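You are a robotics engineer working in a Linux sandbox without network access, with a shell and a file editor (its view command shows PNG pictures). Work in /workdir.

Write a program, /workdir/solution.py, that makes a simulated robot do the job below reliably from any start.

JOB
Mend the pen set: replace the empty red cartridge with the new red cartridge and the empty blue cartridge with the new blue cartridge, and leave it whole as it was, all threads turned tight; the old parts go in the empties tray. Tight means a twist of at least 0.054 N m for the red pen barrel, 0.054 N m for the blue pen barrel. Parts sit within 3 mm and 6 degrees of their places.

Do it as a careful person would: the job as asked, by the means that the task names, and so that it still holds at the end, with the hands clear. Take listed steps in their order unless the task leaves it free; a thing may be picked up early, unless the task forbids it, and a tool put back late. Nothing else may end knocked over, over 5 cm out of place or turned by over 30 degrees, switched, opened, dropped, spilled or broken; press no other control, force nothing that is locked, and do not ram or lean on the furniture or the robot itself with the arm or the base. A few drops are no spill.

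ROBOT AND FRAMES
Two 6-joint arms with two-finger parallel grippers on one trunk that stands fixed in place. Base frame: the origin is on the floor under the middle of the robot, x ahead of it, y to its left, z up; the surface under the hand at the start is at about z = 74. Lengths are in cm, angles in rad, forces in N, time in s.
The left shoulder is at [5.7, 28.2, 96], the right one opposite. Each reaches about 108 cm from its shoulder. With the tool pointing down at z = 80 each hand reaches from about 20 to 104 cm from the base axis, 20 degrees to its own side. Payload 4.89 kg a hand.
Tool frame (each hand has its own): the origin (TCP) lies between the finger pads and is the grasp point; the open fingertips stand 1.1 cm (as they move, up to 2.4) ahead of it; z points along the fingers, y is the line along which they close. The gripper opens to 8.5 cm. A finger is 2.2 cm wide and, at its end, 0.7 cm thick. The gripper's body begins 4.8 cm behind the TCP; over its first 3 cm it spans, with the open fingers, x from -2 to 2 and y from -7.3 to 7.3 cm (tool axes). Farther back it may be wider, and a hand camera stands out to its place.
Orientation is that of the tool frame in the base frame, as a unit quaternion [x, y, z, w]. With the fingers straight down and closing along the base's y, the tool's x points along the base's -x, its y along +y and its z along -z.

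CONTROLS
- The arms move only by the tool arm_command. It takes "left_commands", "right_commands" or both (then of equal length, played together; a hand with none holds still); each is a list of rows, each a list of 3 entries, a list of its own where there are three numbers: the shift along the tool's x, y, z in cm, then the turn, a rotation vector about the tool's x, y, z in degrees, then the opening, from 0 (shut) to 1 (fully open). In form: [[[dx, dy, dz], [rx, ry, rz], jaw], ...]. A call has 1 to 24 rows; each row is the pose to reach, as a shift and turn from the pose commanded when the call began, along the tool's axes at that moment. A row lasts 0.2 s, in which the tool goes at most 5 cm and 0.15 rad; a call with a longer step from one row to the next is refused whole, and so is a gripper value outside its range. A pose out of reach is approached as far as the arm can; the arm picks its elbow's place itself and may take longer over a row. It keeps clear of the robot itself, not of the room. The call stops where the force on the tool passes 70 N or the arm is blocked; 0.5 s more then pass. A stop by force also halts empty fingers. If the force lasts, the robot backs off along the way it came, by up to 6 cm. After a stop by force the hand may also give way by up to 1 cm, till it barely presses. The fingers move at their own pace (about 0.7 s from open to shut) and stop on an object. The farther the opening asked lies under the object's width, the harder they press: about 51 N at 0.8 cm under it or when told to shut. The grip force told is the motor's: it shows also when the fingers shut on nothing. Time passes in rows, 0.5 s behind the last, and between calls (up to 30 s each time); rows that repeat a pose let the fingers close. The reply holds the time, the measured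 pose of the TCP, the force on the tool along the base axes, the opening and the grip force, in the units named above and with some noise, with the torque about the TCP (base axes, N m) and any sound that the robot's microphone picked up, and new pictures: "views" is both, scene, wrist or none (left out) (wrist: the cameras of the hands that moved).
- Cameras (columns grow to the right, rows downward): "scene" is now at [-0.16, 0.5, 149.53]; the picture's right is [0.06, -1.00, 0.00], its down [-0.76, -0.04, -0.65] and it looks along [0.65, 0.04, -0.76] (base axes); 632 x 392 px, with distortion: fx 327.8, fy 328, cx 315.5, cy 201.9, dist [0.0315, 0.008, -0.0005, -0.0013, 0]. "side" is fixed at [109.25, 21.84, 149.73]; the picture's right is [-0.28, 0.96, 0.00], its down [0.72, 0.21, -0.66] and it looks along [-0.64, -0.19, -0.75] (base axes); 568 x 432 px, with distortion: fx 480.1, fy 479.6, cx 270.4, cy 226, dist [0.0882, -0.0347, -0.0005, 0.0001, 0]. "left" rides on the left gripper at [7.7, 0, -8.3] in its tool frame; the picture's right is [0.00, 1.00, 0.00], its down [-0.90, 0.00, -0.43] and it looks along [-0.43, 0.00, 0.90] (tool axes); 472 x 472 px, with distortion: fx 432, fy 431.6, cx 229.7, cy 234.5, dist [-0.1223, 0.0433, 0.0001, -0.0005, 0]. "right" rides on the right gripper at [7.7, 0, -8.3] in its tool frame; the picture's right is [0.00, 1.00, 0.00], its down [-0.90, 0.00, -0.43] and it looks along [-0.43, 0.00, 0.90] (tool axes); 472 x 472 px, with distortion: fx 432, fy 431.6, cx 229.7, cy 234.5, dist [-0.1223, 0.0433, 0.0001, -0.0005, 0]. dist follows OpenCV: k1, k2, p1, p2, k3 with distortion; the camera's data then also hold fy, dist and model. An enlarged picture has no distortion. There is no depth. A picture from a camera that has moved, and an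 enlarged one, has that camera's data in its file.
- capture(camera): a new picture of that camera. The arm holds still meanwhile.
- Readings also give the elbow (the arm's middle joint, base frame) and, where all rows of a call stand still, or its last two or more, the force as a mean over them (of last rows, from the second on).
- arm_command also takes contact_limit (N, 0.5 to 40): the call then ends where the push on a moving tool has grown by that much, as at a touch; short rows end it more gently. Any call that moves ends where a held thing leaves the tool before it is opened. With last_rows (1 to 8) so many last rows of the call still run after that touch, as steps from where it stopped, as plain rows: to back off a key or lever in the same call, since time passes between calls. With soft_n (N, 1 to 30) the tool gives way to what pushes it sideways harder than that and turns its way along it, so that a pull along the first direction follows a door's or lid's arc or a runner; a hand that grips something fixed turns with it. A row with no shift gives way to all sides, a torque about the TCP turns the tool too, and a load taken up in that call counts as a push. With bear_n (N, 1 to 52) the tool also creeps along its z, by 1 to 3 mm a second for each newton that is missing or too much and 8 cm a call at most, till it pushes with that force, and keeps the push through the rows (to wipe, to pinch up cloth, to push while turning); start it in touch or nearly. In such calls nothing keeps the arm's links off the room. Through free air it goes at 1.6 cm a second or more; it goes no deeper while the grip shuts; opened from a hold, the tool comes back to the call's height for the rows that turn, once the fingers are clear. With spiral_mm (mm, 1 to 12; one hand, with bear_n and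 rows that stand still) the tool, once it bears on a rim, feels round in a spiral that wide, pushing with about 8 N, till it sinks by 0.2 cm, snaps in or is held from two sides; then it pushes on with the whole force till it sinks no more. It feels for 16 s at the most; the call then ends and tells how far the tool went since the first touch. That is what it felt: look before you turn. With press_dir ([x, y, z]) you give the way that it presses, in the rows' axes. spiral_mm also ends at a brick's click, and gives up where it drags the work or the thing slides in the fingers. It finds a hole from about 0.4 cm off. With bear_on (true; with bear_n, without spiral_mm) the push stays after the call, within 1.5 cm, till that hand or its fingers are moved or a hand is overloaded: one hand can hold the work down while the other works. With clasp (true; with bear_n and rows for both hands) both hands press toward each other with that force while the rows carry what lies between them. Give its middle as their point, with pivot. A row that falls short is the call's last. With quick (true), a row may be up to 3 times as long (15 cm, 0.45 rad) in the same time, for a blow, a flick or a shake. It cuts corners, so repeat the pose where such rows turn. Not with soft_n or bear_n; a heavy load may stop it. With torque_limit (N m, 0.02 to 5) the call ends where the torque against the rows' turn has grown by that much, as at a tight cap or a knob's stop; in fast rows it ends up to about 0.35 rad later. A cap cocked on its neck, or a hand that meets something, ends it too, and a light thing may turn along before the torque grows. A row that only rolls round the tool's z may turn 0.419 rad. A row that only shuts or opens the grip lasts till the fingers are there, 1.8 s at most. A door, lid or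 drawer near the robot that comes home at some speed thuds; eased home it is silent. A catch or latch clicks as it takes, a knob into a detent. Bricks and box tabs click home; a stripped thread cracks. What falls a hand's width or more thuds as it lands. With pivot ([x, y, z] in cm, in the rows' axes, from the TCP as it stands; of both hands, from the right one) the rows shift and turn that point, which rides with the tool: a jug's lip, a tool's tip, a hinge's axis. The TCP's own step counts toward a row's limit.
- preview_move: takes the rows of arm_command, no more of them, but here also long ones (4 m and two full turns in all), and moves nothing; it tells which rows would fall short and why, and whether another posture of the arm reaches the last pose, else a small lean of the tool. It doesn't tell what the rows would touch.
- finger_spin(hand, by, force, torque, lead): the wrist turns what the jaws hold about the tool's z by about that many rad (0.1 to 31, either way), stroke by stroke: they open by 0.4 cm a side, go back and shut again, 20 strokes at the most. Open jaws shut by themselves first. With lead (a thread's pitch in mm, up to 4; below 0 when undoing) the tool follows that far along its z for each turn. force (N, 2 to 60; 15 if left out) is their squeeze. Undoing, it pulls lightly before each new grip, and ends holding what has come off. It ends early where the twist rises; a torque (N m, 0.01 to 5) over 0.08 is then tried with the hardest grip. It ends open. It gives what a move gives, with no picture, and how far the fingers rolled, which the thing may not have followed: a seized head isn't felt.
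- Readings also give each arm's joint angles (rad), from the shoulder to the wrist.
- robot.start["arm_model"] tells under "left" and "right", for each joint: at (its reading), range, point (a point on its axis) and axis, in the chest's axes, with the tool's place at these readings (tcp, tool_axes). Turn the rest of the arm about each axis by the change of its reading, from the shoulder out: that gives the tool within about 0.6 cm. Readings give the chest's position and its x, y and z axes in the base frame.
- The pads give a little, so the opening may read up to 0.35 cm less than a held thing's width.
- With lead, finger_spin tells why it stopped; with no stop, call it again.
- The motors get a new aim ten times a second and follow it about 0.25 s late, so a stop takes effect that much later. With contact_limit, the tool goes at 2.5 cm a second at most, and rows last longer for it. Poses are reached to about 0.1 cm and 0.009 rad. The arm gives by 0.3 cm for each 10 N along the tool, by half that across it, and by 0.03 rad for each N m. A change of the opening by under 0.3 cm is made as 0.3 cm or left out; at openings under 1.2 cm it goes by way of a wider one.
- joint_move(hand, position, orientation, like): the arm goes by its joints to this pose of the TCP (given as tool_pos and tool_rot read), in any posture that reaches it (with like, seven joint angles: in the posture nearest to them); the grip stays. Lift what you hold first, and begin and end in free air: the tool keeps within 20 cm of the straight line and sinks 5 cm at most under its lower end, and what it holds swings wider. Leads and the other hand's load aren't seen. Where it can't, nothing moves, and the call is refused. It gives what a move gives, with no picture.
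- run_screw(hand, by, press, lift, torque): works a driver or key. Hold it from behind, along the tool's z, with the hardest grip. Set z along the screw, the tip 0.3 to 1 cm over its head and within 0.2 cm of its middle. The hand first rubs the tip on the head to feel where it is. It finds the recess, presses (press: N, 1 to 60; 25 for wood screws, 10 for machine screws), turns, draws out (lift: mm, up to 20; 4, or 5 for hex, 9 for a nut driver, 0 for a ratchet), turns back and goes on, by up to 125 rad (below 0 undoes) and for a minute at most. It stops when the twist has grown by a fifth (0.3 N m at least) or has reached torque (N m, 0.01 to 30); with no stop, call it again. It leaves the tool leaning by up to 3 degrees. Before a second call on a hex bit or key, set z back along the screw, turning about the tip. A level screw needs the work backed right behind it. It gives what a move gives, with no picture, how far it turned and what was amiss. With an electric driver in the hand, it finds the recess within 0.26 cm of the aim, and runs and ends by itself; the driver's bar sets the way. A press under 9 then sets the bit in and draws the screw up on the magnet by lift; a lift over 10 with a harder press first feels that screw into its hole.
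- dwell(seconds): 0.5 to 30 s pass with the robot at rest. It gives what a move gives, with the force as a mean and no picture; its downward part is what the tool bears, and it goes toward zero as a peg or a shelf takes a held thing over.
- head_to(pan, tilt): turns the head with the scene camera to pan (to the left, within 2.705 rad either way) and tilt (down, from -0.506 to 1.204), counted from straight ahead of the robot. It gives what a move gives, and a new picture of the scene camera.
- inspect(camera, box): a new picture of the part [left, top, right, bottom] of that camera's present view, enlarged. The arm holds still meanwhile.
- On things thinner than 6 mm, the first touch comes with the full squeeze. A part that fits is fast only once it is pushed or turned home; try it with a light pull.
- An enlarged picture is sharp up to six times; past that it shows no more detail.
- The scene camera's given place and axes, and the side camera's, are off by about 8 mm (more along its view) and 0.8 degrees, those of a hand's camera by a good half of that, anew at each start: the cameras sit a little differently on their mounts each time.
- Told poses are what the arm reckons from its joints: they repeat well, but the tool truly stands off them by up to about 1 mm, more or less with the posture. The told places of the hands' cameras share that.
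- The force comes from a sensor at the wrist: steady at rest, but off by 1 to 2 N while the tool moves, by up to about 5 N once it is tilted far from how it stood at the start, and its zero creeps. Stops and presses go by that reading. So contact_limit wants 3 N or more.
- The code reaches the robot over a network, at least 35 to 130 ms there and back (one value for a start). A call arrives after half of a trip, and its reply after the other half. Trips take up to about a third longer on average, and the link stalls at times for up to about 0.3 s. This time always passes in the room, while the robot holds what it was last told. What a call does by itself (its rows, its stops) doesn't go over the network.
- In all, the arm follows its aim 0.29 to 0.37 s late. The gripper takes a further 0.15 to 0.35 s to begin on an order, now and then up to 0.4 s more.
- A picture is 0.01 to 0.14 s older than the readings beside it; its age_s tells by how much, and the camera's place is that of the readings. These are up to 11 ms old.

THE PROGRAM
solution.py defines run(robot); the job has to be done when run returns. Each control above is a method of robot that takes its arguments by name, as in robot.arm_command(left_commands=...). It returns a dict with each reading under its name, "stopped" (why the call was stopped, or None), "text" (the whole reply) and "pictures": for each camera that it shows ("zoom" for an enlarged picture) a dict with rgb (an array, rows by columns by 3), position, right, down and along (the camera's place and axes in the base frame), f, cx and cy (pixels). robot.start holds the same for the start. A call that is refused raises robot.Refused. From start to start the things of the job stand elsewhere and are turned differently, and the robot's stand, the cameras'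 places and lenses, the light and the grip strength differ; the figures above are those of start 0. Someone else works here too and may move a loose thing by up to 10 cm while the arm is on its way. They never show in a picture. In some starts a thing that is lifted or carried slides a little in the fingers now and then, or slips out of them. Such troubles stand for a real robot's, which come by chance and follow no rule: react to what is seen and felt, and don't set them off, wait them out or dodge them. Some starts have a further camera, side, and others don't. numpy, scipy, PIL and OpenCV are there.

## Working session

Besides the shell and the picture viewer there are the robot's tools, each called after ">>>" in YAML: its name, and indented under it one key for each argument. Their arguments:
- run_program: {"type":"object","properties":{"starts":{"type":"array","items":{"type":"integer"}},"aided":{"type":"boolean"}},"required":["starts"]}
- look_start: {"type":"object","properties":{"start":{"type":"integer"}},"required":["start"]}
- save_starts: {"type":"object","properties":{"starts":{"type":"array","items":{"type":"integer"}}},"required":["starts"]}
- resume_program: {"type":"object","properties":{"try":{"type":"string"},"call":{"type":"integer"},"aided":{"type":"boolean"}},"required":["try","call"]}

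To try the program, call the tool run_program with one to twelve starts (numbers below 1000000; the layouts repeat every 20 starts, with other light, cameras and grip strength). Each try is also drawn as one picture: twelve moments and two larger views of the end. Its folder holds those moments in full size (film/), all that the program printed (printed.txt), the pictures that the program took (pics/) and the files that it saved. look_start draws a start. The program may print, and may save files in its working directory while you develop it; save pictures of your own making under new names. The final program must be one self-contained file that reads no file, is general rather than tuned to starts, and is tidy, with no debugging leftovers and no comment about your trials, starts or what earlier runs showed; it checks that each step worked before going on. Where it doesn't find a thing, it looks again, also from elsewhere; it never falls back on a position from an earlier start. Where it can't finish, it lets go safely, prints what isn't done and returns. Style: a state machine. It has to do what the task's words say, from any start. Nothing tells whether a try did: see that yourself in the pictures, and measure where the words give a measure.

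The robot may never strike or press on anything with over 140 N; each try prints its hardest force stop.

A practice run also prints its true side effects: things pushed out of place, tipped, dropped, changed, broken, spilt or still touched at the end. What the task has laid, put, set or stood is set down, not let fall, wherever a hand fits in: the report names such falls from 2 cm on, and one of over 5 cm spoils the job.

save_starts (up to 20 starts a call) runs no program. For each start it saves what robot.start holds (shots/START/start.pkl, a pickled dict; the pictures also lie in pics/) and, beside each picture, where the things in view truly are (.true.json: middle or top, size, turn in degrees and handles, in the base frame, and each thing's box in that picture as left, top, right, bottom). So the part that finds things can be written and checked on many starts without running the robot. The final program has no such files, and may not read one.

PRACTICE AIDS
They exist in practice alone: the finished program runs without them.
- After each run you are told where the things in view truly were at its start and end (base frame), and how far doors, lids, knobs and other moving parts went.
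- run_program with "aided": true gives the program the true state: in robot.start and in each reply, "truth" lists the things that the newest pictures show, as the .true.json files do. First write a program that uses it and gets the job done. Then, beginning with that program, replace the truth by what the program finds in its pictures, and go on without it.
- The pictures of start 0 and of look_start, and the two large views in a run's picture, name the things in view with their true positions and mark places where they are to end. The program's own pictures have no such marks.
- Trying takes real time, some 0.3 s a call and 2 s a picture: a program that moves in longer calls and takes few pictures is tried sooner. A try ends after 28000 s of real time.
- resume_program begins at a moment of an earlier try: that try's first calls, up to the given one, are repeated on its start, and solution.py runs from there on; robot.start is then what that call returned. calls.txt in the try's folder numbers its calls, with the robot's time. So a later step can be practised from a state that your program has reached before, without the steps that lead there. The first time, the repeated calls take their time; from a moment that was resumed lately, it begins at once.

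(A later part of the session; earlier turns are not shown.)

View /workdir/v/scenes0.png

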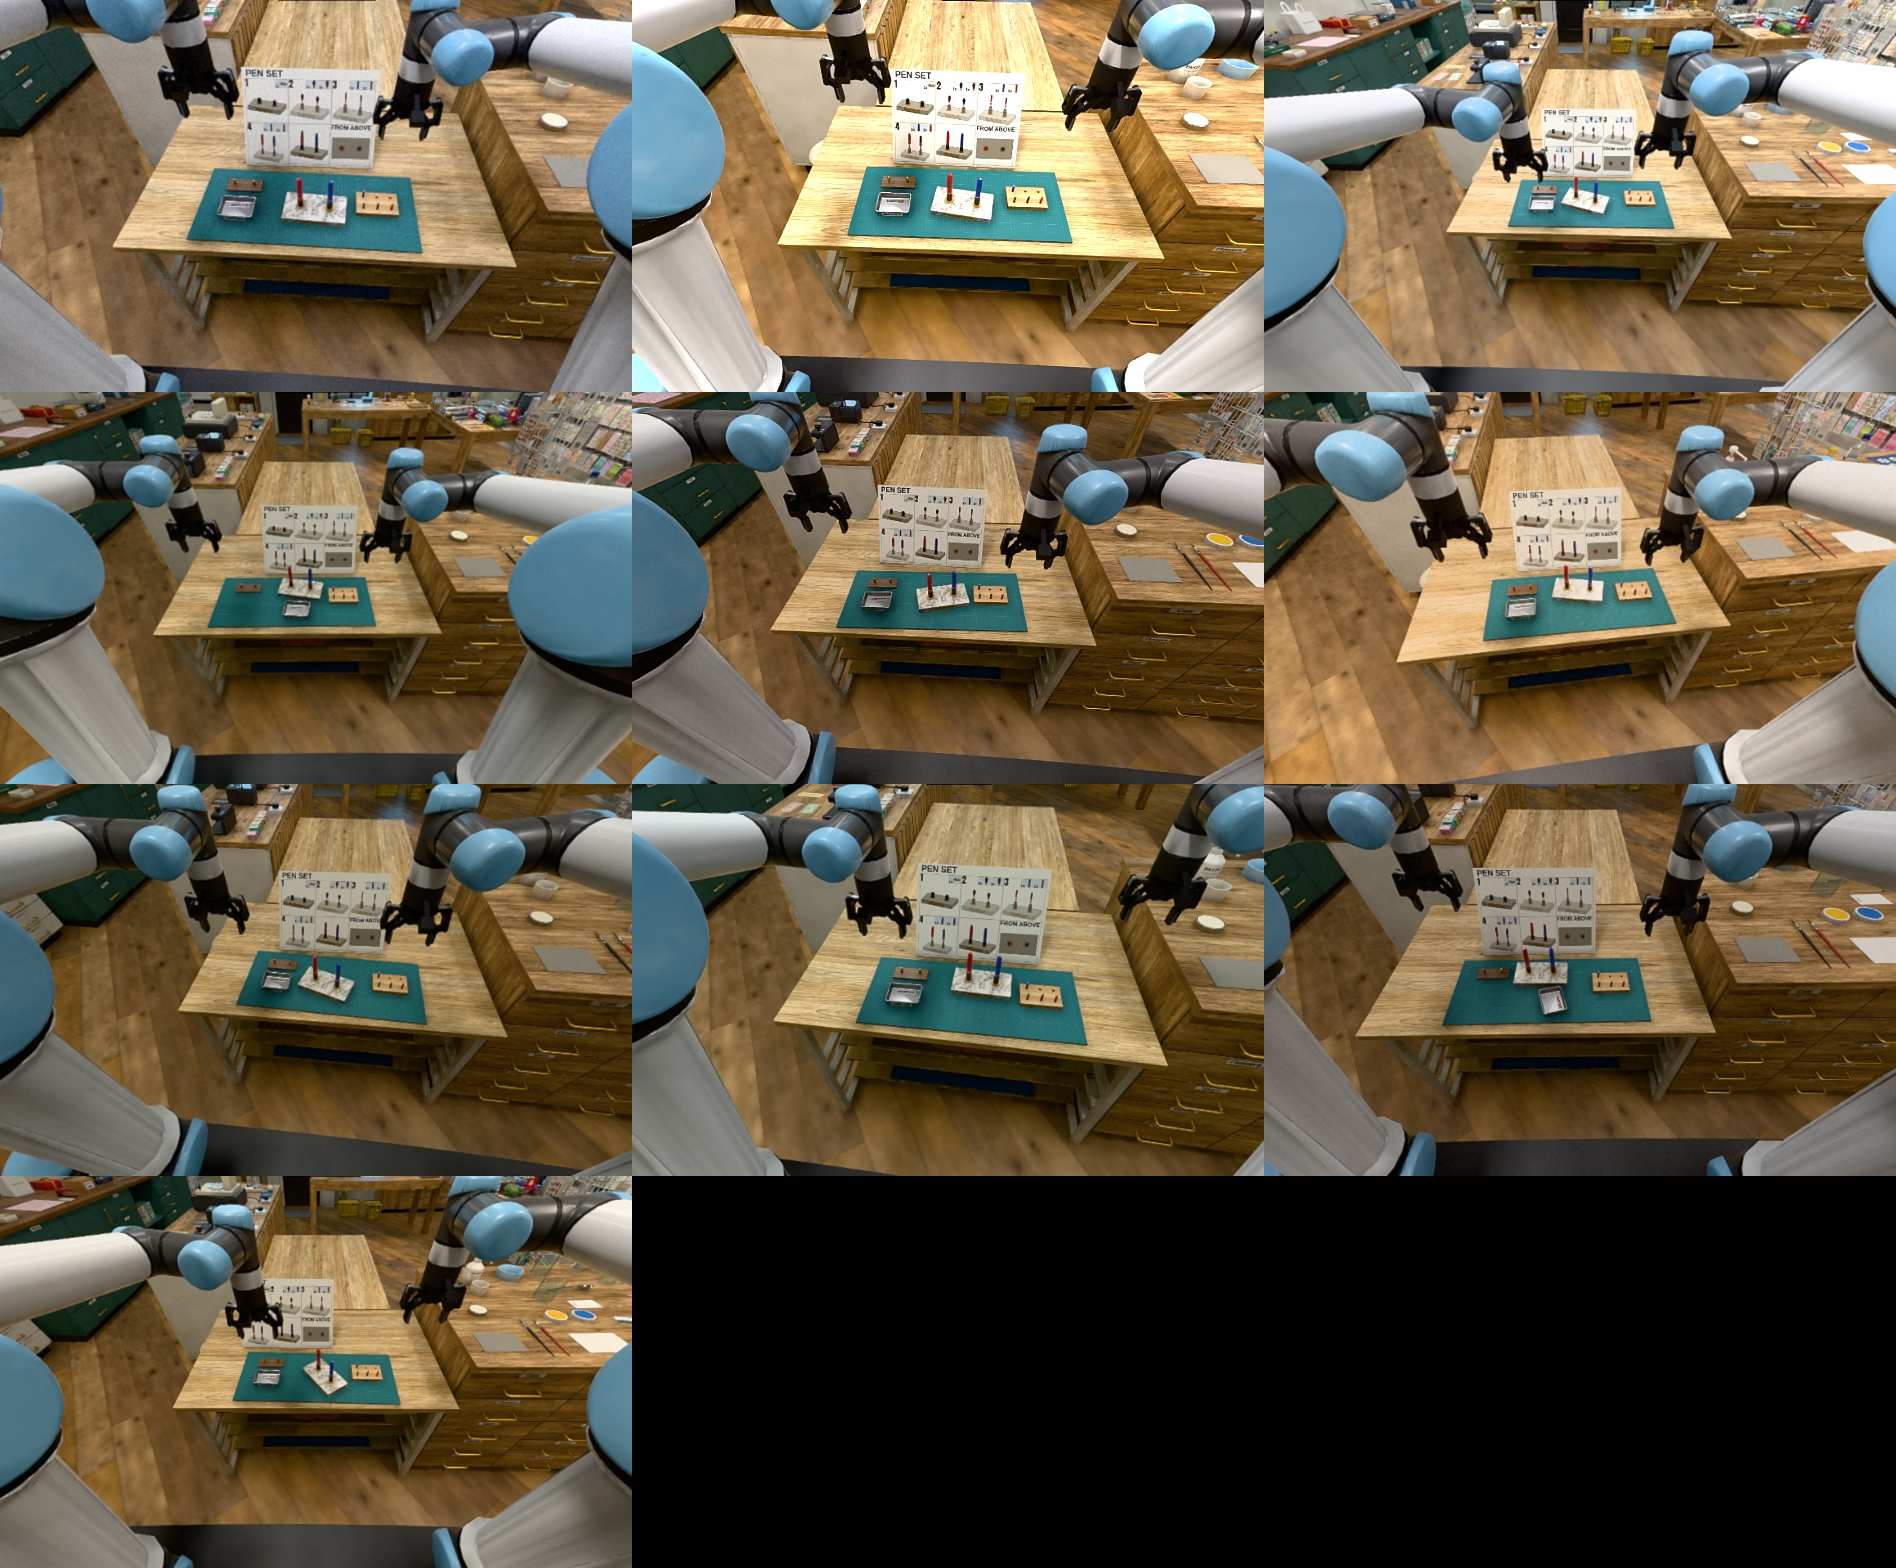

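View /workdir/v/scenes1.png

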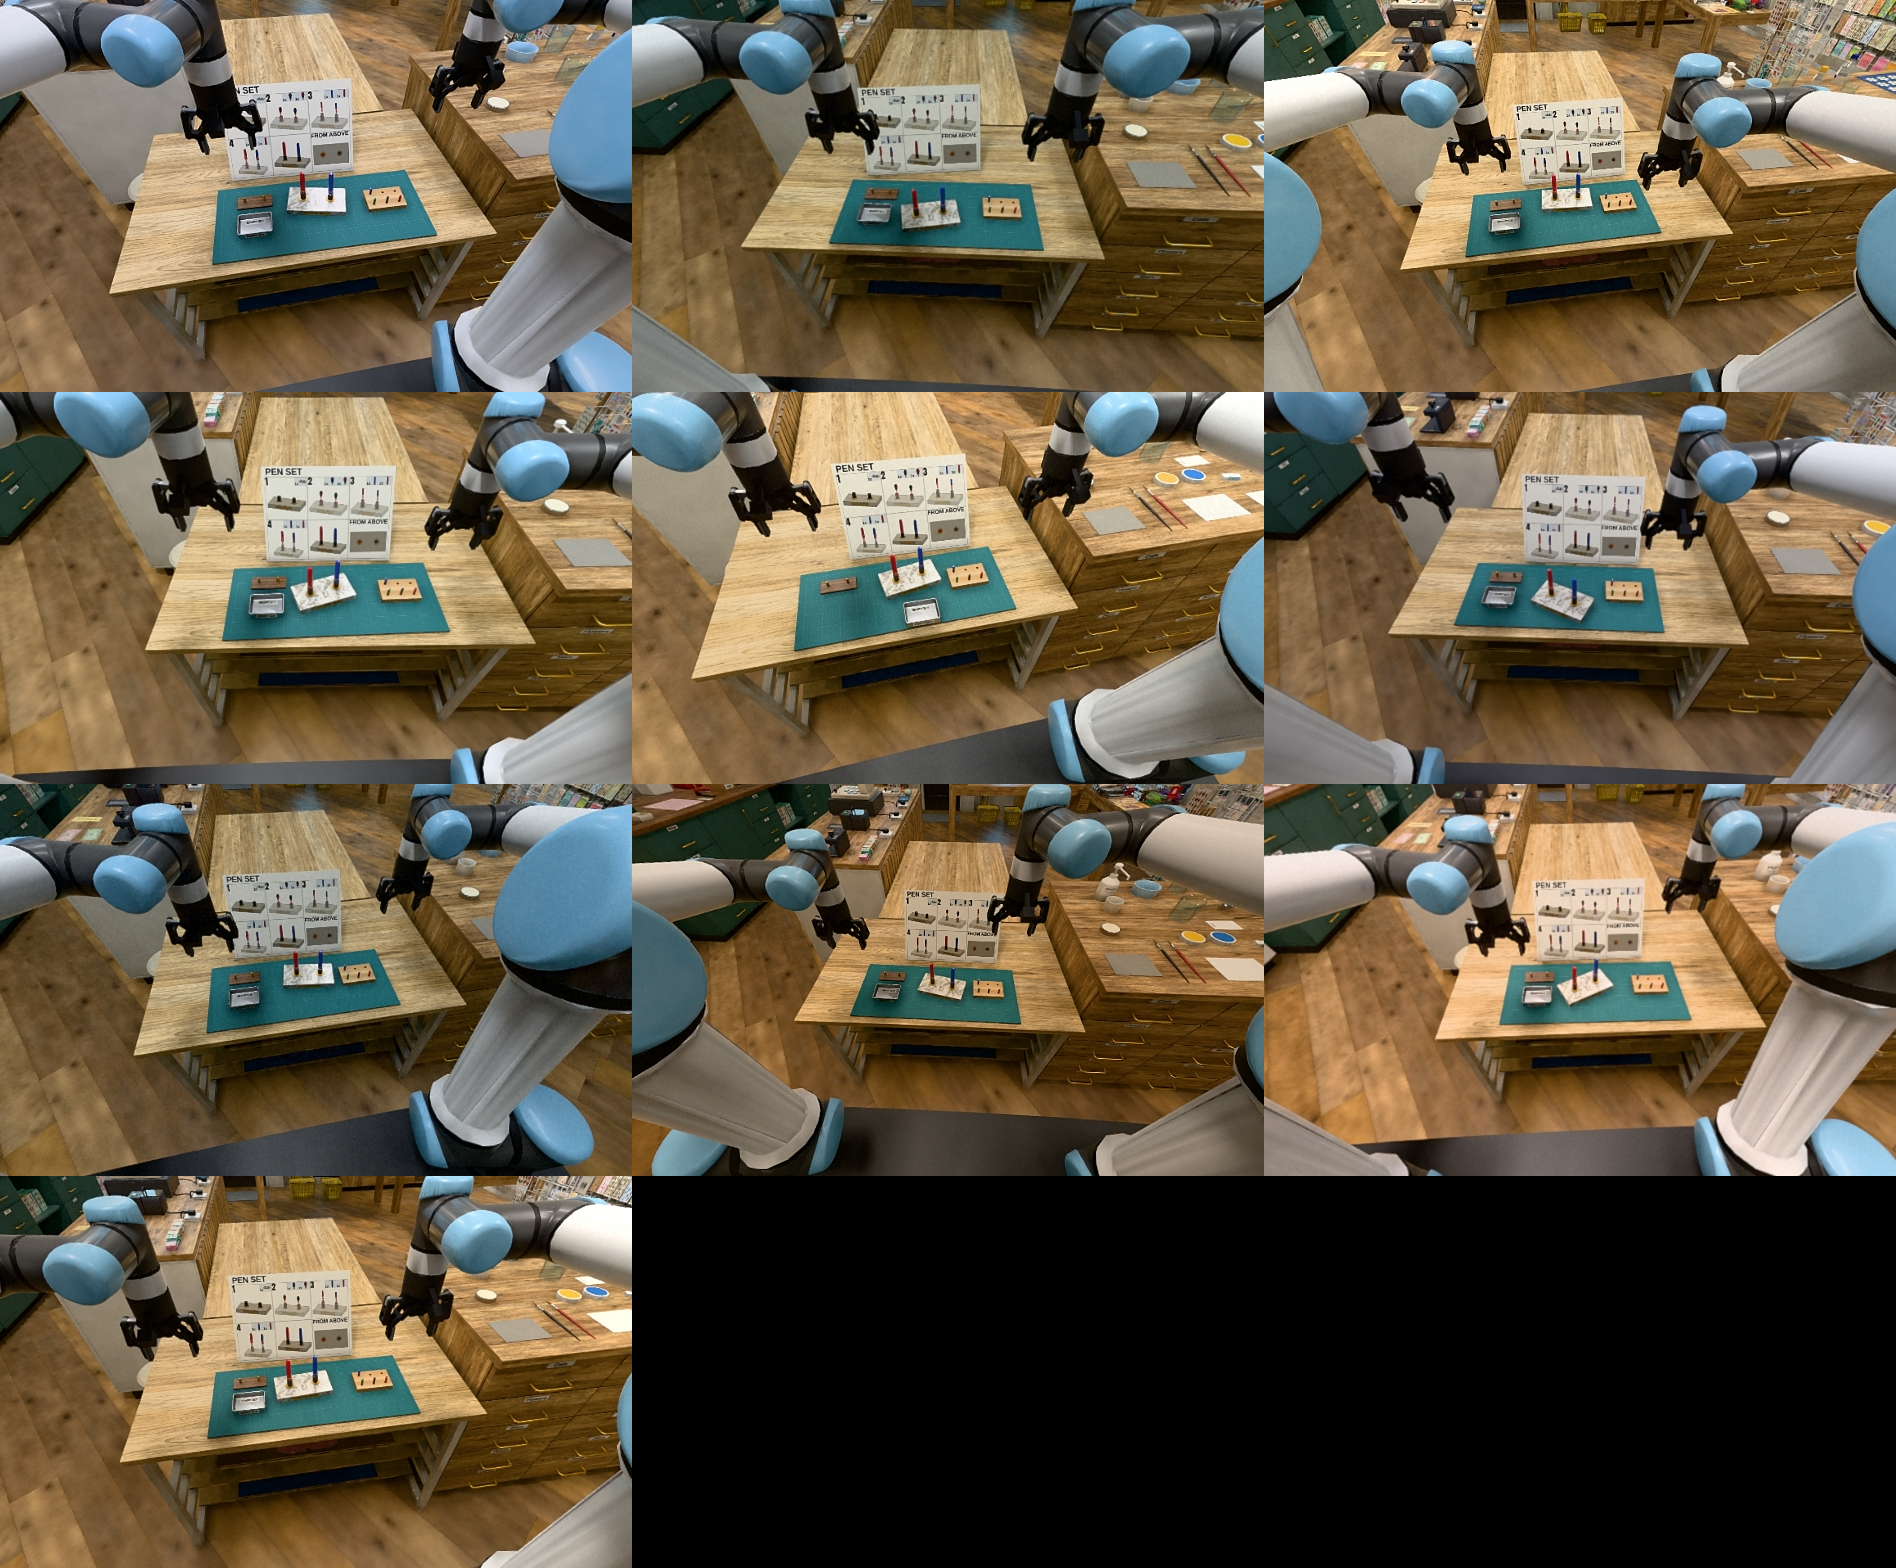

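```bash
cd /workdir; cat > lib0.py <<'E'
import numpy as np, cv2, pickle
from scipy.spatial.transform import Rotation as Rot
from PIL import Image

def down(yaw_deg=0.0, pitch=0.0):
    return Rot.from_euler('z', yaw_deg, degrees=True) * Rot.from_euler('y', pitch, degrees=True) * Rot.from_quat([0,1,0,0])

class Arm:
    def __init__(s, robot, hand):
        s.r, s.h = robot, hand
        s.last = robot.start
        s.p = np.array(robot.start[hand+'_tool_pos'], float)
        s.R = Rot.from_quat(robot.start[hand+'_tool_rot'])
        s.jaw = min(1.0, robot.start[hand+'_grip_width']/8.5)
    def sync(s):
        s.p = np.array(s.last[s.h+'_tool_pos'], float); s.R = Rot.from_quat(s.last[s.h+'_tool_rot'])
    def go(s, p=None, R=None, jaw=None, step=3.0, hold=0, **kw):
        p = s.p if p is None else np.array(p, float)
        R = s.R if R is None else R
        jaw = s.jaw if jaw is None else jaw
        while True:
            d = s.R.inv().apply(p - s.p); rv = (s.R.inv()*R).as_rotvec()
            n = max(1, int(np.ceil(max(np.linalg.norm(d)/step, np.linalg.norm(rv)/0.14))))
            m = min(n, 24-hold)
            rows = [[list(d*(i+1)/n), list(np.degrees(rv)*(i+1)/n), jaw] for i in range(m)]
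            if m == n: rows += [rows[-1]]*hold
            s.last = s.r.arm_command(**{s.h+'_commands': rows}, **kw)
            s.p = s.p + s.R.apply(d*m/n); s.R = s.R*Rot.from_rotvec(rv*m/n); s.jaw = jaw
            if s.last['stopped']:
                s.sync(); break
            if m == n: break
        return s.last
def show(tag, r, h):
    print(tag, 't', r['t'], r[h+'_tool_pos'], r[h+'_tool_rot'], 'F', r[h+'_wrist_force'], 'T', r[h+'_wrist_torque'], 'w', r[h+'_grip_width'], r[h+'_finger_force'], 'stop', r['stopped'])
def truth(r):
    return {t['name']: t for t in r['truth'] if 'centre' in t} if isinstance(r['truth'], list) else r['truth']
E
cat lib0.py > solution.py; cat >> solution.py <<'E'
def run(robot):
    print(robot.start.keys()); print(type(robot.start['truth'])); print(str(robot.start['truth'])[:1500])
    r = robot.inspect(camera='scene', box=[235,62,385,172]); print(r['text']); print({k:v for k,v in r['pictures']['zoom'].items() if k!='rgb'}, r['pictures']['zoom']['rgb'].shape)
    r = robot.inspect(camera='scene', box=[240,70,315,125])
    r = robot.inspect(camera='scene', box=[305,70,380,125])
    r = robot.inspect(camera='scene', box=[240,118,315,172])
    r = robot.inspect(camera='scene', box=[275,170,355,230])
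    L = Arm(robot,'left'); R = Arm(robot,'right')
    r = R.go([61.3,-13,86], down(0), views='wrist'); show('a', r, 'right'); print(r['text'])
    r = robot.inspect(camera='right', box=[100,60,360,320])
    r = R.go([61.3,-17,82], down(0), views='wrist'); show('a', r, 'right')
    r = robot.inspect(camera='right', box=[150,250,310,410])
    r = R.go([61.3,-17,100], down(0))
    r = L.go([69.6,27.4,86], down(0), views='wrist'); show('a', r, 'left')
    r = robot.inspect(camera='left', box=[100,100,360,360])
    r = L.go([60.9,9.2,100], down(0), views='wrist'); show('a', r, 'left')
    r = L.go([60.9,9.2,92], down(0), views='wrist'); show('a', r, 'left')
    r = L.go([60.9,9.2,85], down(0), jaw=0.4, views='wrist'); show('a', r, 'left')
    r = robot.inspect(camera='left', box=[150,200,310,420])
    r = L.go([60.9,9.2,100], down(0)); show('a', r, 'left')
E
```

```text
(no output)
```

>>> run_program:
  starts: [0]
  aided: true

```text
start 0: the program ran to its end; ended at 15 s after 17 calls; force stops 0; side effects: none; picture: runs/002_start0/film.png
truly, at the start (base frame, cm): pen stand middle [60.7, 5.0, 77.3], turned -93.0 degrees; red nib section middle [60.9, 9.2, 79.3], turned -93.0 degrees; red cartridge middle [61.3, -17.0, 77.1], turned -91.0 degrees; red pen barrel middle [60.9, 9.2, 84.2], turned -93.0 degrees; blue nib section middle [60.5, 0.8, 79.3], turned -93.0 degrees; blue cartridge middle [65.8, -9.1, 77.1], turned -91.0 degrees; blue pen barrel middle [60.5, 0.8, 84.2], turned -93.0 degrees; empties tray top [59.6, 27.5, 75.2], turned -91.0 degrees; black cartridge middle [61.4, -13.0, 77.1], turned -91.0 degrees; green cartridge middle [61.4, -9.0, 77.1], turned -91.0 degrees; cartridge holder middle [63.6, -13.0, 75.6],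 turned -91.0 degrees; empties tray middle [59.6, 27.5, 76.0], turned -91.0 degrees; teal work mat middle [62.8, 7.5, 74.4], turned -91.0 degrees; barrel rest middle [69.6, 27.4, 76.2], turned -91.0 degrees; tester pen leaflet middle [89.7, 8.3, 87.3], turned -89.0 degrees
truly, at the end (base frame, cm): pen stand middle [60.7, 5.0, 77.3], turned -93.0 degrees; red nib section middle [60.9, 9.2, 79.3], turned -93.0 degrees; red cartridge middle [61.3, -17.0, 77.1], turned -91.0 degrees; red pen barrel middle [60.9, 9.2, 84.2], turned -93.0 degrees; blue nib section middle [60.5, 0.8, 79.3], turned -93.0 degrees; blue cartridge middle [65.8, -9.1, 77.1], turned -91.0 degrees; blue pen barrel middle [60.5, 0.8, 84.2], turned -93.0 degrees; empties tray top [59.6, 27.5, 75.2], turned -91.0 degrees; black cartridge middle [61.4, -13.0, 77.1], turned -91.0 degrees; green cartridge middle [61.4, -9.0, 77.1], turned -91.0 degrees; cartridge holder middle [63.6, -13.0, 75.6], turned -91.0 degrees; teal work mat middle [62.8, 7.5, 74.4], turned -91.0 degrees; empties tray middle [59.6, 27.5, 76.0], turned -91.0 degrees; barrel rest middle [69.6, 27.4, 76.2], turned -91.0 degrees; tester pen leaflet middle [89.7, 8.3, 87.3], turned -89.0 degrees
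op_z': [80.6, 87.9]}, {'name': 'empties tray', 'top': [59.6, 27.5, 75.2], 'size': [9.2, 6.6], 'yaw': -91.0}, {'name': 'black cartridge', 'centre': [61.4, -13.0, 77.1], 'size': [0.7, 0.7, 3.8], 'yaw': -91.0, 'tilt': 0, 'foot_top_z': [75.2, 79.0]}, {'name': 'green cartridge', 'centre': [61.4, -9.0, 77.1], 'size': [0.7, 0.7, 3.8], 'yaw': -91.0, 'tilt': 0, 'foot_top_z': [75.2, 79.0]}, {'name': 'cartridge holder', 'centre': [63.6, -13.0, 75.6], 'size': [12.0, 8.0, 1.7], 'yaw': -91.0, 'tilt': 0, 'foot_top_z': [74.8, 76.5]}, {'name': 'empties tray', 'centre': [59.6, 27.5, 7
3.57 times; it has an f, cx and cy of its own
{'position': array([ -0.16,   0.5 , 149.53]), 'right': array([ 0.0598, -0.9982,  0.    ]), 'down': array([-0.7558, -0.0452, -0.6532]), 'along': array([ 0.6521,  0.0391, -0.7572]), 'f': 1169.4, 'cx': 335.1, 'cy': 495.4, 'age_s': 0.046} (389, 632, 3)
a t 2.2 [61.35, -12.98, 86.11] [0.0, 1.0, 0.0, 0.0] F [0.2, -0.3, 0.3] T [0.03, 0.02, 0.01] w 8.53 0.1 stop None
t: 2.2
left_tool_pos: [58.53, 27.61, 109.16]
left_tool_rot: [-0.001, 1.0, 0.001, 0.0]
left_wrist_force: [-0.1, -0.5, -0.1]
left_wrist_torque: [0.07, -0.01, -0.01]
left_grip_width: 8.53
left_finger_force: 0.1
left_joint angles: [0.019, 0.093, 0.0, 1.606, 1.698, 1.573, 0.021]
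left_elbow: [9.9, 41.2, 138.29]
right_tool_pos: [61.35, -12.98, 86.11]
right_tool_rot: [0.0, 1.0, 0.0, 0.0]
right_wrist_force: [0.2, -0.3, 0.3]
right_wrist_torque: [0.03, 0.02, 0.01]
right_grip_width: 8.53
right_finger_force: 0.1
right_joint angles: [0.267, 0.48, 0.0, 1.731, 2.21, 1.571, 0.265]
right_elbow: [24.69, -36.22, 133.69]
right joints allow a turn about the tool's z of: [2.793, -3.316]
chest position: [0.03, -0.01, 96.0]
chest axes: [[1.0, 0.0, 0.0], [0.0, 1.0, 0.0], [0.0, 0.0, 1.0]]
head pan, tilt: [0.059, 0.859]
a t 3.4 [61.3, -16.99, 82.07] [0.0, 1.0, 0.001, -0.001] F [0.1, 0.0, 0.2] T [-0.01, 0.0, 0.01] w 8.53 0.0 stop None
a t 8.0 [69.57, 27.37, 86.0] [-0.001, 1.0, 0.001, -0.001] F [-0.3, -0.3, -0.2] T [0.04, -0.05, 0.01] w 8.53 0.2 stop None
a t 10.6 [60.89, 9.2, 99.98] [-0.001, 1.0, 0.001, 0.001] F [-0.1, -0.2, 0.3] T [0.03, -0.01, 0.0] w 8.53 0.0 stop None
a t 12.0 [60.88, 9.18, 91.98] [-0.001, 1.0, 0.0, 0.0] F [-0.1, -0.3, 0.1] T [0.05, -0.01, 0.03] w 8.53 0.0 stop None
a t 13.3 [60.88, 9.18, 85.01] [-0.001, 1.0, 0.001, -0.001] F [0.5, -0.6, -0.1] T [0.08, 0.07, 0.03] w 3.43 0.0 stop None
a t 15.1 [60.88, 9.16, 99.97] [-0.001, 1.0, 0.001, 0.0] F [-0.9, -0.1, 0.1] T [0.01, -0.12, 0.01] w 3.43 0.0 stop None
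```

```bash
cd /workdir; ls -R runs/002_start0; cat runs/002_start0/calls.txt; head -c 600 runs/002_start0/printed.txt; grep -n "times" runs/002_start0/printed.txt | cut -c1-400
```

```text
runs/002_start0:
calls.txt
film
film.png
pics
printed.txt
solution.py

runs/002_start0/film:
00_0s.png
01_0s.png
02_5s.png
03_5s.png
04_5s.png
05_5s.png
06_11s.png
07_11s.png
08_11s.png
09_11s.png
10_15s.png
11_15s.png

runs/002_start0/pics:
000_left.json
000_left.png
000_right.json
000_right.png
000_scene.json
000_scene.png
000_side.json
000_side.png
001_zoom.json
001_zoom.png
002_zoom.json
002_zoom.png
003_zoom.json
003_zoom.png
004_zoom.json
004_zoom.png
005_zoom.json
005_zoom.png
006_right.json
006_right.png
007_zoom.json
007_zoom.png
008_right.json
008_right.png
009_zoom.json
009_zoom.png
012_left.json
012_left.png
013_zoom.json
013_zoom.png
014_left.json
014_left.png
016_left.json
016_left.png
017_left.json
017_left.png
018_zoom.json
018_zoom.png
1 0.1 s inspect
2 0.1 s inspect
3 0.2 s inspect
4 0.2 s inspect
5 0.3 s inspect
6 2.2 s arm_command
7 2.3 s inspect
8 3.4 s arm_command
9 3.5 s inspect
10 5.5 s arm_command
11 8.0 s arm_command
12 8.1 s inspect
13 10.6 s arm_command
14 12.0 s arm_command
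15 13.3 s arm_command
16 13.4 s inspect
17 15.1 s arm_command
dict_keys(['stopped', 'text', 't', 'left_tool_pos', 'left_tool_rot', 'left_wrist_force', 'left_wrist_torque', 'left_grip_width', 'left_finger_force', 'left_joint angles', 'left_elbow', 'right_tool_pos', 'right_tool_rot', 'right_wrist_force', 'right_wrist_torque', 'right_grip_width', 'right_finger_force', 'right_joint angles', 'right_elbow', 'chest position', 'chest axes', 'head pan, tilt', 'truth', 'pictures', 'arm_model'])
<class 'list'>
[{'name': 'pen stand', 'centre': [60.7, 5.0, 77.3], 'size': [18.0, 10.0, 5.0], 'yaw': -93.0, 'tilt': 0, 'foot_top_z': [74.8, 79.8]}, {'name': 'red nib sectio4:3.57 times; it has an f, cx and cy of its own
```

```bash
cd /workdir; cat > mont.py <<'E'
import sys
from PIL import Image, ImageDraw
out, cols = sys.argv[1], int(sys.argv[2]); fs = sys.argv[3:]
ims=[Image.open(f).convert('RGB') for f in fs]
w=max(i.width for i in ims); h=max(i.height for i in ims)
W=Image.new('RGB',(w*cols,h*((len(ims)+cols-1)//cols)))
for k,i in enumerate(ims):
    d=ImageDraw.Draw(i); d.text((2,2),fs[k].split('/')[-1],fill=(255,255,0))
    W.paste(i,((k%cols)*w,(k//cols)*h))
W.save(out)
E
P=runs/002_start0/pics; python3 mont.py v/a.png 2 $P/00[1-5]_zoom.png; python3 mont.py v/b.png 4 $P/00[6-9]*.png $P/01*.png
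```

```text
(no output)
```

View /workdir/v/a.png

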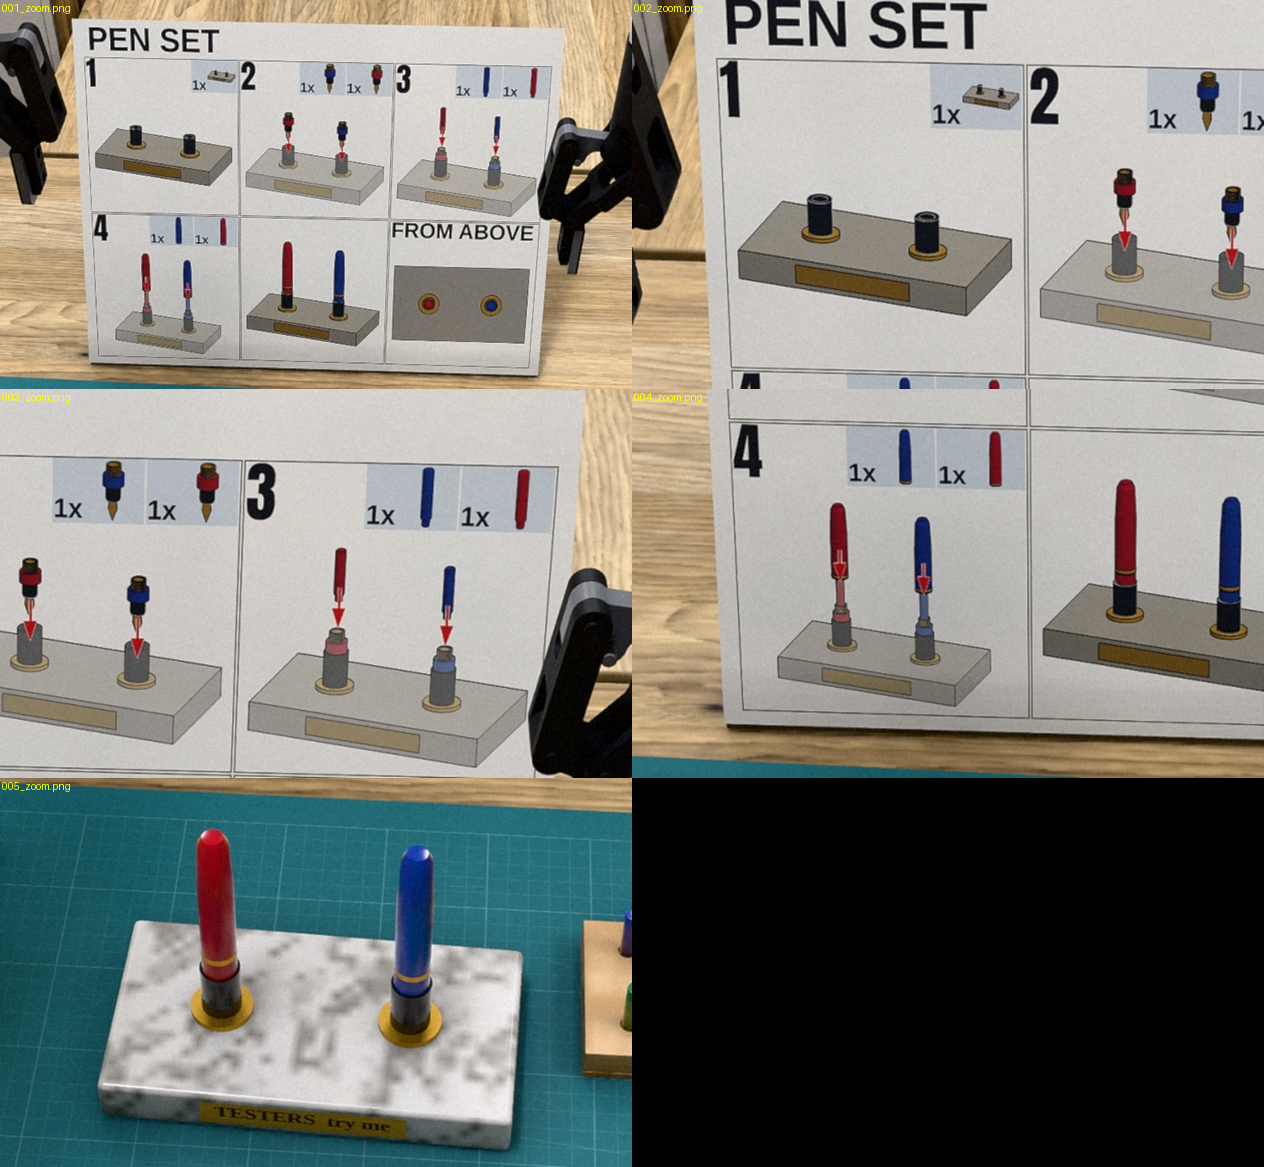

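View /workdir/v/b.png

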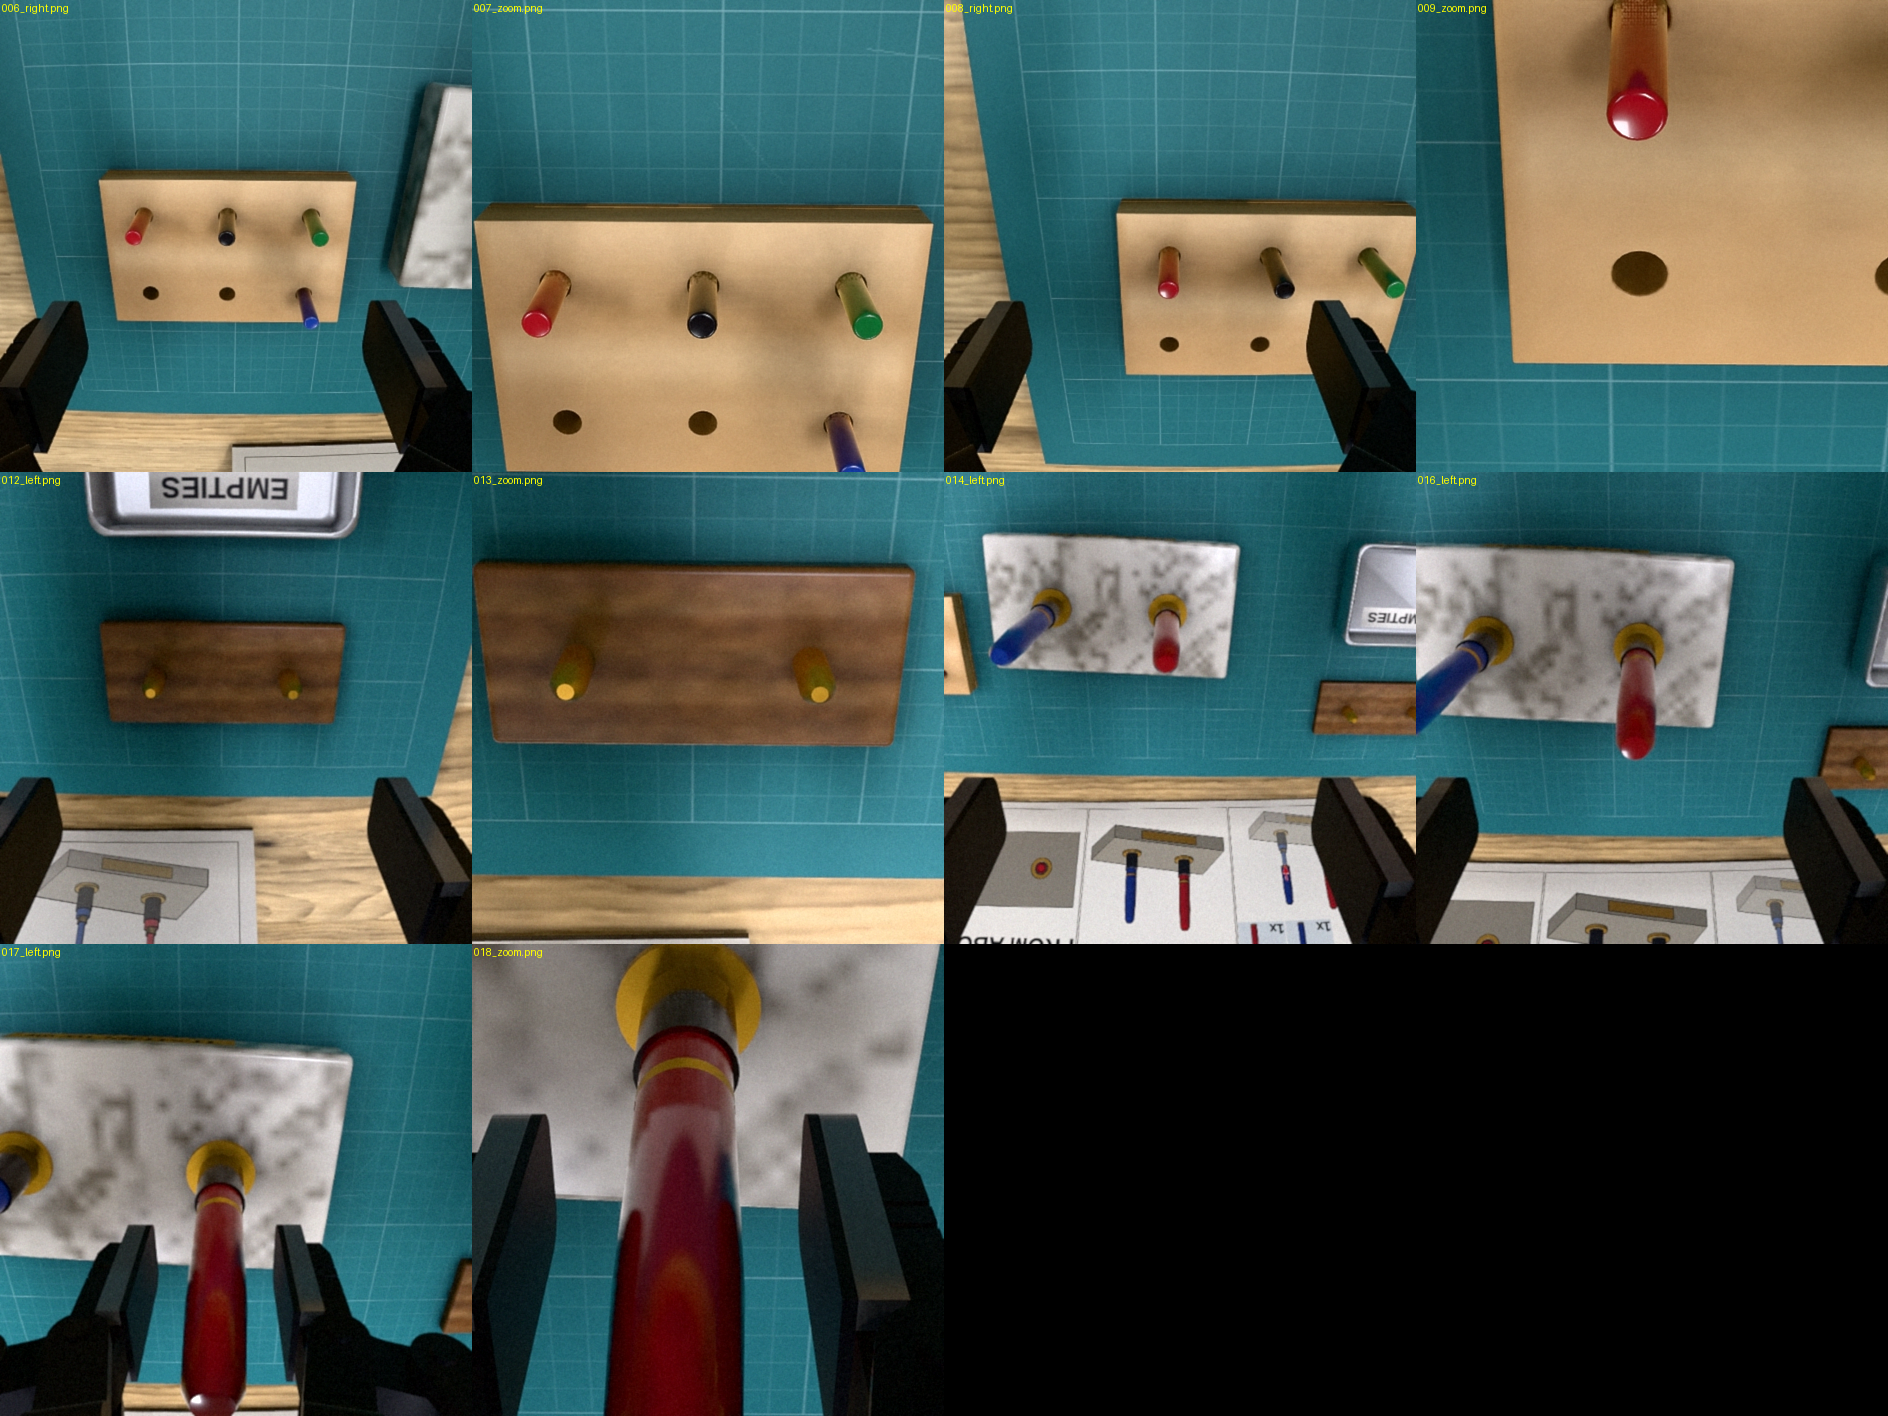

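```bash
cd /workdir; cat lib0.py > solution.py; cat >> solution.py <<'E'
def tr(r, *names):
    for t in r['truth']:
        if any(n in t['name'] for n in names): print('   ', t)
def run(robot):
    L = Arm(robot,'left'); R = Arm(robot,'right')
    r = L.go([60.9,9.2,95], down(0), jaw=0.4); show('a', r, 'left')
    r = L.go([60.9,9.2,85], down(0), jaw=0.4); show('a', r, 'left')
    r = L.go(jaw=0.1, hold=3, views='wrist'); show('grip', r, 'left'); tr(r,'red')
    for i in range(3):
        r = robot.finger_spin(hand='left', by=-6.28, force=25, lead=-1.0); L.last=r; L.sync()
        print(r['text']); 
        r = robot.capture(camera='left'); tr(r,'red')
        r = robot.inspect(camera='side', box=[240,220,320,300])
E
```

```text
(no output)
```

>>> run_program:
  starts: [0]
  aided: true

```text
start 0: the program ran to its end; ended at 125 s after 12 calls; force stops 0; side effects: none; picture: runs/003_start0/film.png
truly, at the start (base frame, cm): pen stand middle [60.7, 5.0, 77.3], turned -93.0 degrees; red nib section middle [60.9, 9.2, 79.3], turned -93.0 degrees; red cartridge middle [61.3, -17.0, 77.1], turned -91.0 degrees; red pen barrel middle [60.9, 9.2, 84.2], turned -93.0 degrees; blue nib section middle [60.5, 0.8, 79.3], turned -93.0 degrees; blue cartridge middle [65.8, -9.1, 77.1], turned -91.0 degrees; blue pen barrel middle [60.5, 0.8, 84.2], turned -93.0 degrees; empties tray top [59.6, 27.5, 75.2], turned -91.0 degrees; black cartridge middle [61.4, -13.0, 77.1], turned -91.0 degrees; green cartridge middle [61.4, -9.0, 77.1], turned -91.0 degrees; cartridge holder middle [63.6, -13.0, 75.6], turned -91.0 degrees; empties tray middle [59.6, 27.5, 76.0], turned -91.0 degrees; teal work mat middle [62.8, 7.5, 74.4], turned -91.0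 degrees; barrel rest middle [69.6, 27.4, 76.2], turned -91.0 degrees; tester pen leaflet middle [89.7, 8.3, 87.3], turned -89.0 degrees
truly, at the end (base frame, cm): pen stand middle [60.7, 5.0, 77.3], turned -93.0 degrees; red nib section middle [60.9, 9.2, 79.3], turned -93.0 degrees; red cartridge middle [61.3, -17.0, 77.1], turned -91.0 degrees; red pen barrel middle [60.9, 9.2, 84.5], turned -107.0 degrees; blue nib section middle [60.5, 0.8, 79.3], turned -93.0 degrees; blue cartridge middle [65.8, -9.1, 77.1], turned -91.0 degrees; blue pen barrel middle [60.5, 0.8, 84.2], turned -93.0 degrees; empties tray top [59.6, 27.5, 75.2], turned -91.0 degrees; teal work mat middle [62.8, 7.5, 74.4], turned -91.0 degrees; green cartridge middle [61.4, -9.0, 77.1], turned -91.0 degrees; empties tray middle [59.6, 27.5, 76.0], turned -91.0 degrees; barrel rest middle [69.6, 27.4, 76.2], turned -91.0 degrees; black cartridge middle [61.4, -13.0, 77.1], turned -91.0 degrees; cartridge holder middle [63.6, -13.0, 75.6], turned -91.0 degrees; tester pen leaflet middle [89.7, 8.3, 87.3], turned -89.0 degrees
eft_tool_rot: [-0.002, 1.0, -0.004, -0.002]
left_wrist_force: [0.3, 0.1, -0.2]
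left_mean force: [0.36, -0.05, 0.04]
left_wrist_torque: [-0.04, 0.04, 0.01]
left_grip_width: 2.4
left_finger_force: 0.0
left_joint angles: [0.323, 0.518, 0.0, 1.693, 2.211, 1.564, 0.326]
left_elbow: [25.79, 34.61, 132.89]
right_tool_pos: [63.76, -15.49, 101.17]
right_tool_rot: [0.0, 1.0, 0.0, -0.001]
right_wrist_force: [0.0, 0.2, 0.1]
right_mean force: [0.06, 0.17, 0.05]
right_wrist_torque: [-0.04, 0.0, -0.01]
right_grip_width: 8.53
right_finger_force: 0.0
right_joint angles: [0.218, 0.346, 0.0, 1.499, 1.843, 1.571, 0.218]
right_elbow: [19.89, -38.18, 136.0]
chest position: [0.03, -0.01, 96.0]
chest axes: [[1.0, 0.0, 0.0], [0.0, 1.0, 0.0], [0.0, 0.0, 1.0]]
head pan, tilt: [0.059, 0.859]
fingers rolled: -6.283
strokes: 4
    {'name': 'red nib section', 'centre': [60.9, 9.2, 79.3], 'size': [1.6, 1.5, 4.1], 'yaw': -93.0, 'tilt': 0, 'foot_top_z': [77.2, 81.3]}
    {'name': 'red cartridge', 'centre': [61.3, -17.0, 77.1], 'size': [0.7, 0.7, 3.8], 'yaw': -91.0, 'tilt': 0, 'foot_top_z': [75.2, 79.0]}
    {'name': 'red pen barrel', 'centre': [60.9, 9.2, 84.4], 'size': [1.6, 1.5, 7.2], 'yaw': -107.0, 'tilt': 0, 'foot_top_z': [80.8, 88.1]}
t: 125.2
left_tool_pos: [61.02, 9.25, 85.38]
left_tool_rot: [0.001, 1.0, -0.002, 0.003]
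left_wrist_force: [-0.3, 0.0, 0.2]
left_mean force: [-0.34, -0.01, 0.04]
left_wrist_torque: [0.01, -0.05, 0.01]
left_grip_width: 2.27
left_finger_force: 0.0
left_joint angles: [0.326, 0.517, 0.0, 1.695, 2.22, 1.569, 0.323]
left_elbow: [25.71, 34.58, 132.99]
right_tool_pos: [63.76, -15.49, 101.17]
right_tool_rot: [0.0, 1.0, 0.0, -0.001]
right_wrist_force: [-0.1, 0.1, 0.1]
right_mean force: [0.08, 0.14, 0.07]
right_wrist_torque: [-0.03, -0.01, -0.02]
right_grip_width: 8.53
right_finger_force: 0.1
right_joint angles: [0.218, 0.346, 0.0, 1.499, 1.843, 1.571, 0.218]
right_elbow: [19.89, -38.18, 136.0]
chest position: [0.03, -0.01, 96.0]
chest axes: [[1.0, 0.0, 0.0], [0.0, 1.0, 0.0], [0.0, 0.0, 1.0]]
head pan, tilt: [0.059, 0.859]
fingers rolled: -6.283
strokes: 4
    {'name': 'red nib section', 'centre': [60.9, 9.2, 79.3], 'size': [1.6, 1.5, 4.1], 'yaw': -93.0, 'tilt': 0, 'foot_top_z': [77.2, 81.3]}
    {'name': 'red cartridge', 'centre': [61.3, -17.0, 77.1], 'size': [0.7, 0.7, 3.8], 'yaw': -91.0, 'tilt': 0, 'foot_top_z': [75.2, 79.0]}
    {'name': 'red pen barrel', 'centre': [60.9, 9.2, 84.5], 'size': [1.6, 1.5, 7.2], 'yaw': -107.0, 'tilt': 0, 'foot_top_z': [80.9, 88.2]}
```

```bash
cd /workdir; grep -v -E "^right_|chest|head pan|elbow|nib sec|'red cart" runs/003_start0/printed.txt; ls runs/003_start0/pics; P=runs/003_start0/pics; python3 mont.py v/a.png 3 $P/*left.png $P/*zoom.png
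```

```text
a t 2.4 [60.89, 9.2, 94.97] [-0.001, 1.0, 0.002, -0.001] F [-0.2, 0.0, 0.1] T [0.0, -0.03, 0.01] w 3.43 0.1 stop None
a t 3.9 [60.92, 9.18, 84.99] [-0.001, 1.0, 0.001, -0.001] F [-0.7, -0.3, 0.5] T [0.05, -0.11, 0.01] w 3.43 0.0 stop None
grip t 6.8 [60.92, 9.23, 84.99] [-0.002, 1.0, 0.001, 0.0] F [-0.3, -0.8, 0.2] T [0.13, -0.05, 0.04] w 1.57 30.9 stop None
    {'name': 'red pen barrel', 'centre': [60.9, 9.2, 84.2], 'size': [1.6, 1.5, 7.2], 'yaw': -93.0, 'tilt': 0, 'foot_top_z': [80.6, 87.9]}
t: 45.6
left_tool_pos: [60.95, 9.26, 85.09]
left_tool_rot: [0.0, 1.0, -0.002, -0.002]
left_wrist_force: [0.2, 0.0, 0.4]
left_mean force: [0.23, -0.12, 0.25]
left_wrist_torque: [0.0, 0.02, 0.02]
left_grip_width: 2.4
left_finger_force: 0.2
left_joint angles: [0.325, 0.522, 0.0, 1.691, 2.211, 1.567, 0.325]
fingers rolled: -6.283
strokes: 4
    {'name': 'red pen barrel', 'centre': [60.9, 9.2, 84.3], 'size': [1.6, 1.5, 7.2], 'yaw': -106.0, 'tilt': 0, 'foot_top_z': [80.7, 88.0]}
t: 85.1
left_tool_pos: [60.92, 9.27, 85.25]
left_tool_rot: [-0.002, 1.0, -0.004, -0.002]
left_wrist_force: [0.3, 0.1, -0.2]
left_mean force: [0.36, -0.05, 0.04]
left_wrist_torque: [-0.04, 0.04, 0.01]
left_grip_width: 2.4
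left_finger_force: 0.0
left_joint angles: [0.323, 0.518, 0.0, 1.693, 2.211, 1.564, 0.326]
fingers rolled: -6.283
strokes: 4
    {'name': 'red pen barrel', 'centre': [60.9, 9.2, 84.4], 'size': [1.6, 1.5, 7.2], 'yaw': -107.0, 'tilt': 0, 'foot_top_z': [80.8, 88.1]}
t: 125.2
left_tool_pos: [61.02, 9.25, 85.38]
left_tool_rot: [0.001, 1.0, -0.002, 0.003]
left_wrist_force: [-0.3, 0.0, 0.2]
left_mean force: [-0.34, -0.01, 0.04]
left_wrist_torque: [0.01, -0.05, 0.01]
left_grip_width: 2.27
left_finger_force: 0.0
left_joint angles: [0.326, 0.517, 0.0, 1.695, 2.22, 1.569, 0.323]
fingers rolled: -6.283
strokes: 4
    {'name': 'red pen barrel', 'centre': [60.9, 9.2, 84.5], 'size': [1.6, 1.5, 7.2], 'yaw': -107.0, 'tilt': 0, 'foot_top_z': [80.9, 88.2]}
000_left.json
000_left.png
000_right.json
000_right.png
000_scene.json
000_scene.png
000_side.json
000_side.png
003_left.json
003_left.png
007_left.json
007_left.png
008_zoom.json
008_zoom.png
011_left.json
011_left.png
012_zoom.json
012_zoom.png
015_left.json
015_left.png
016_zoom.json
016_zoom.png
```

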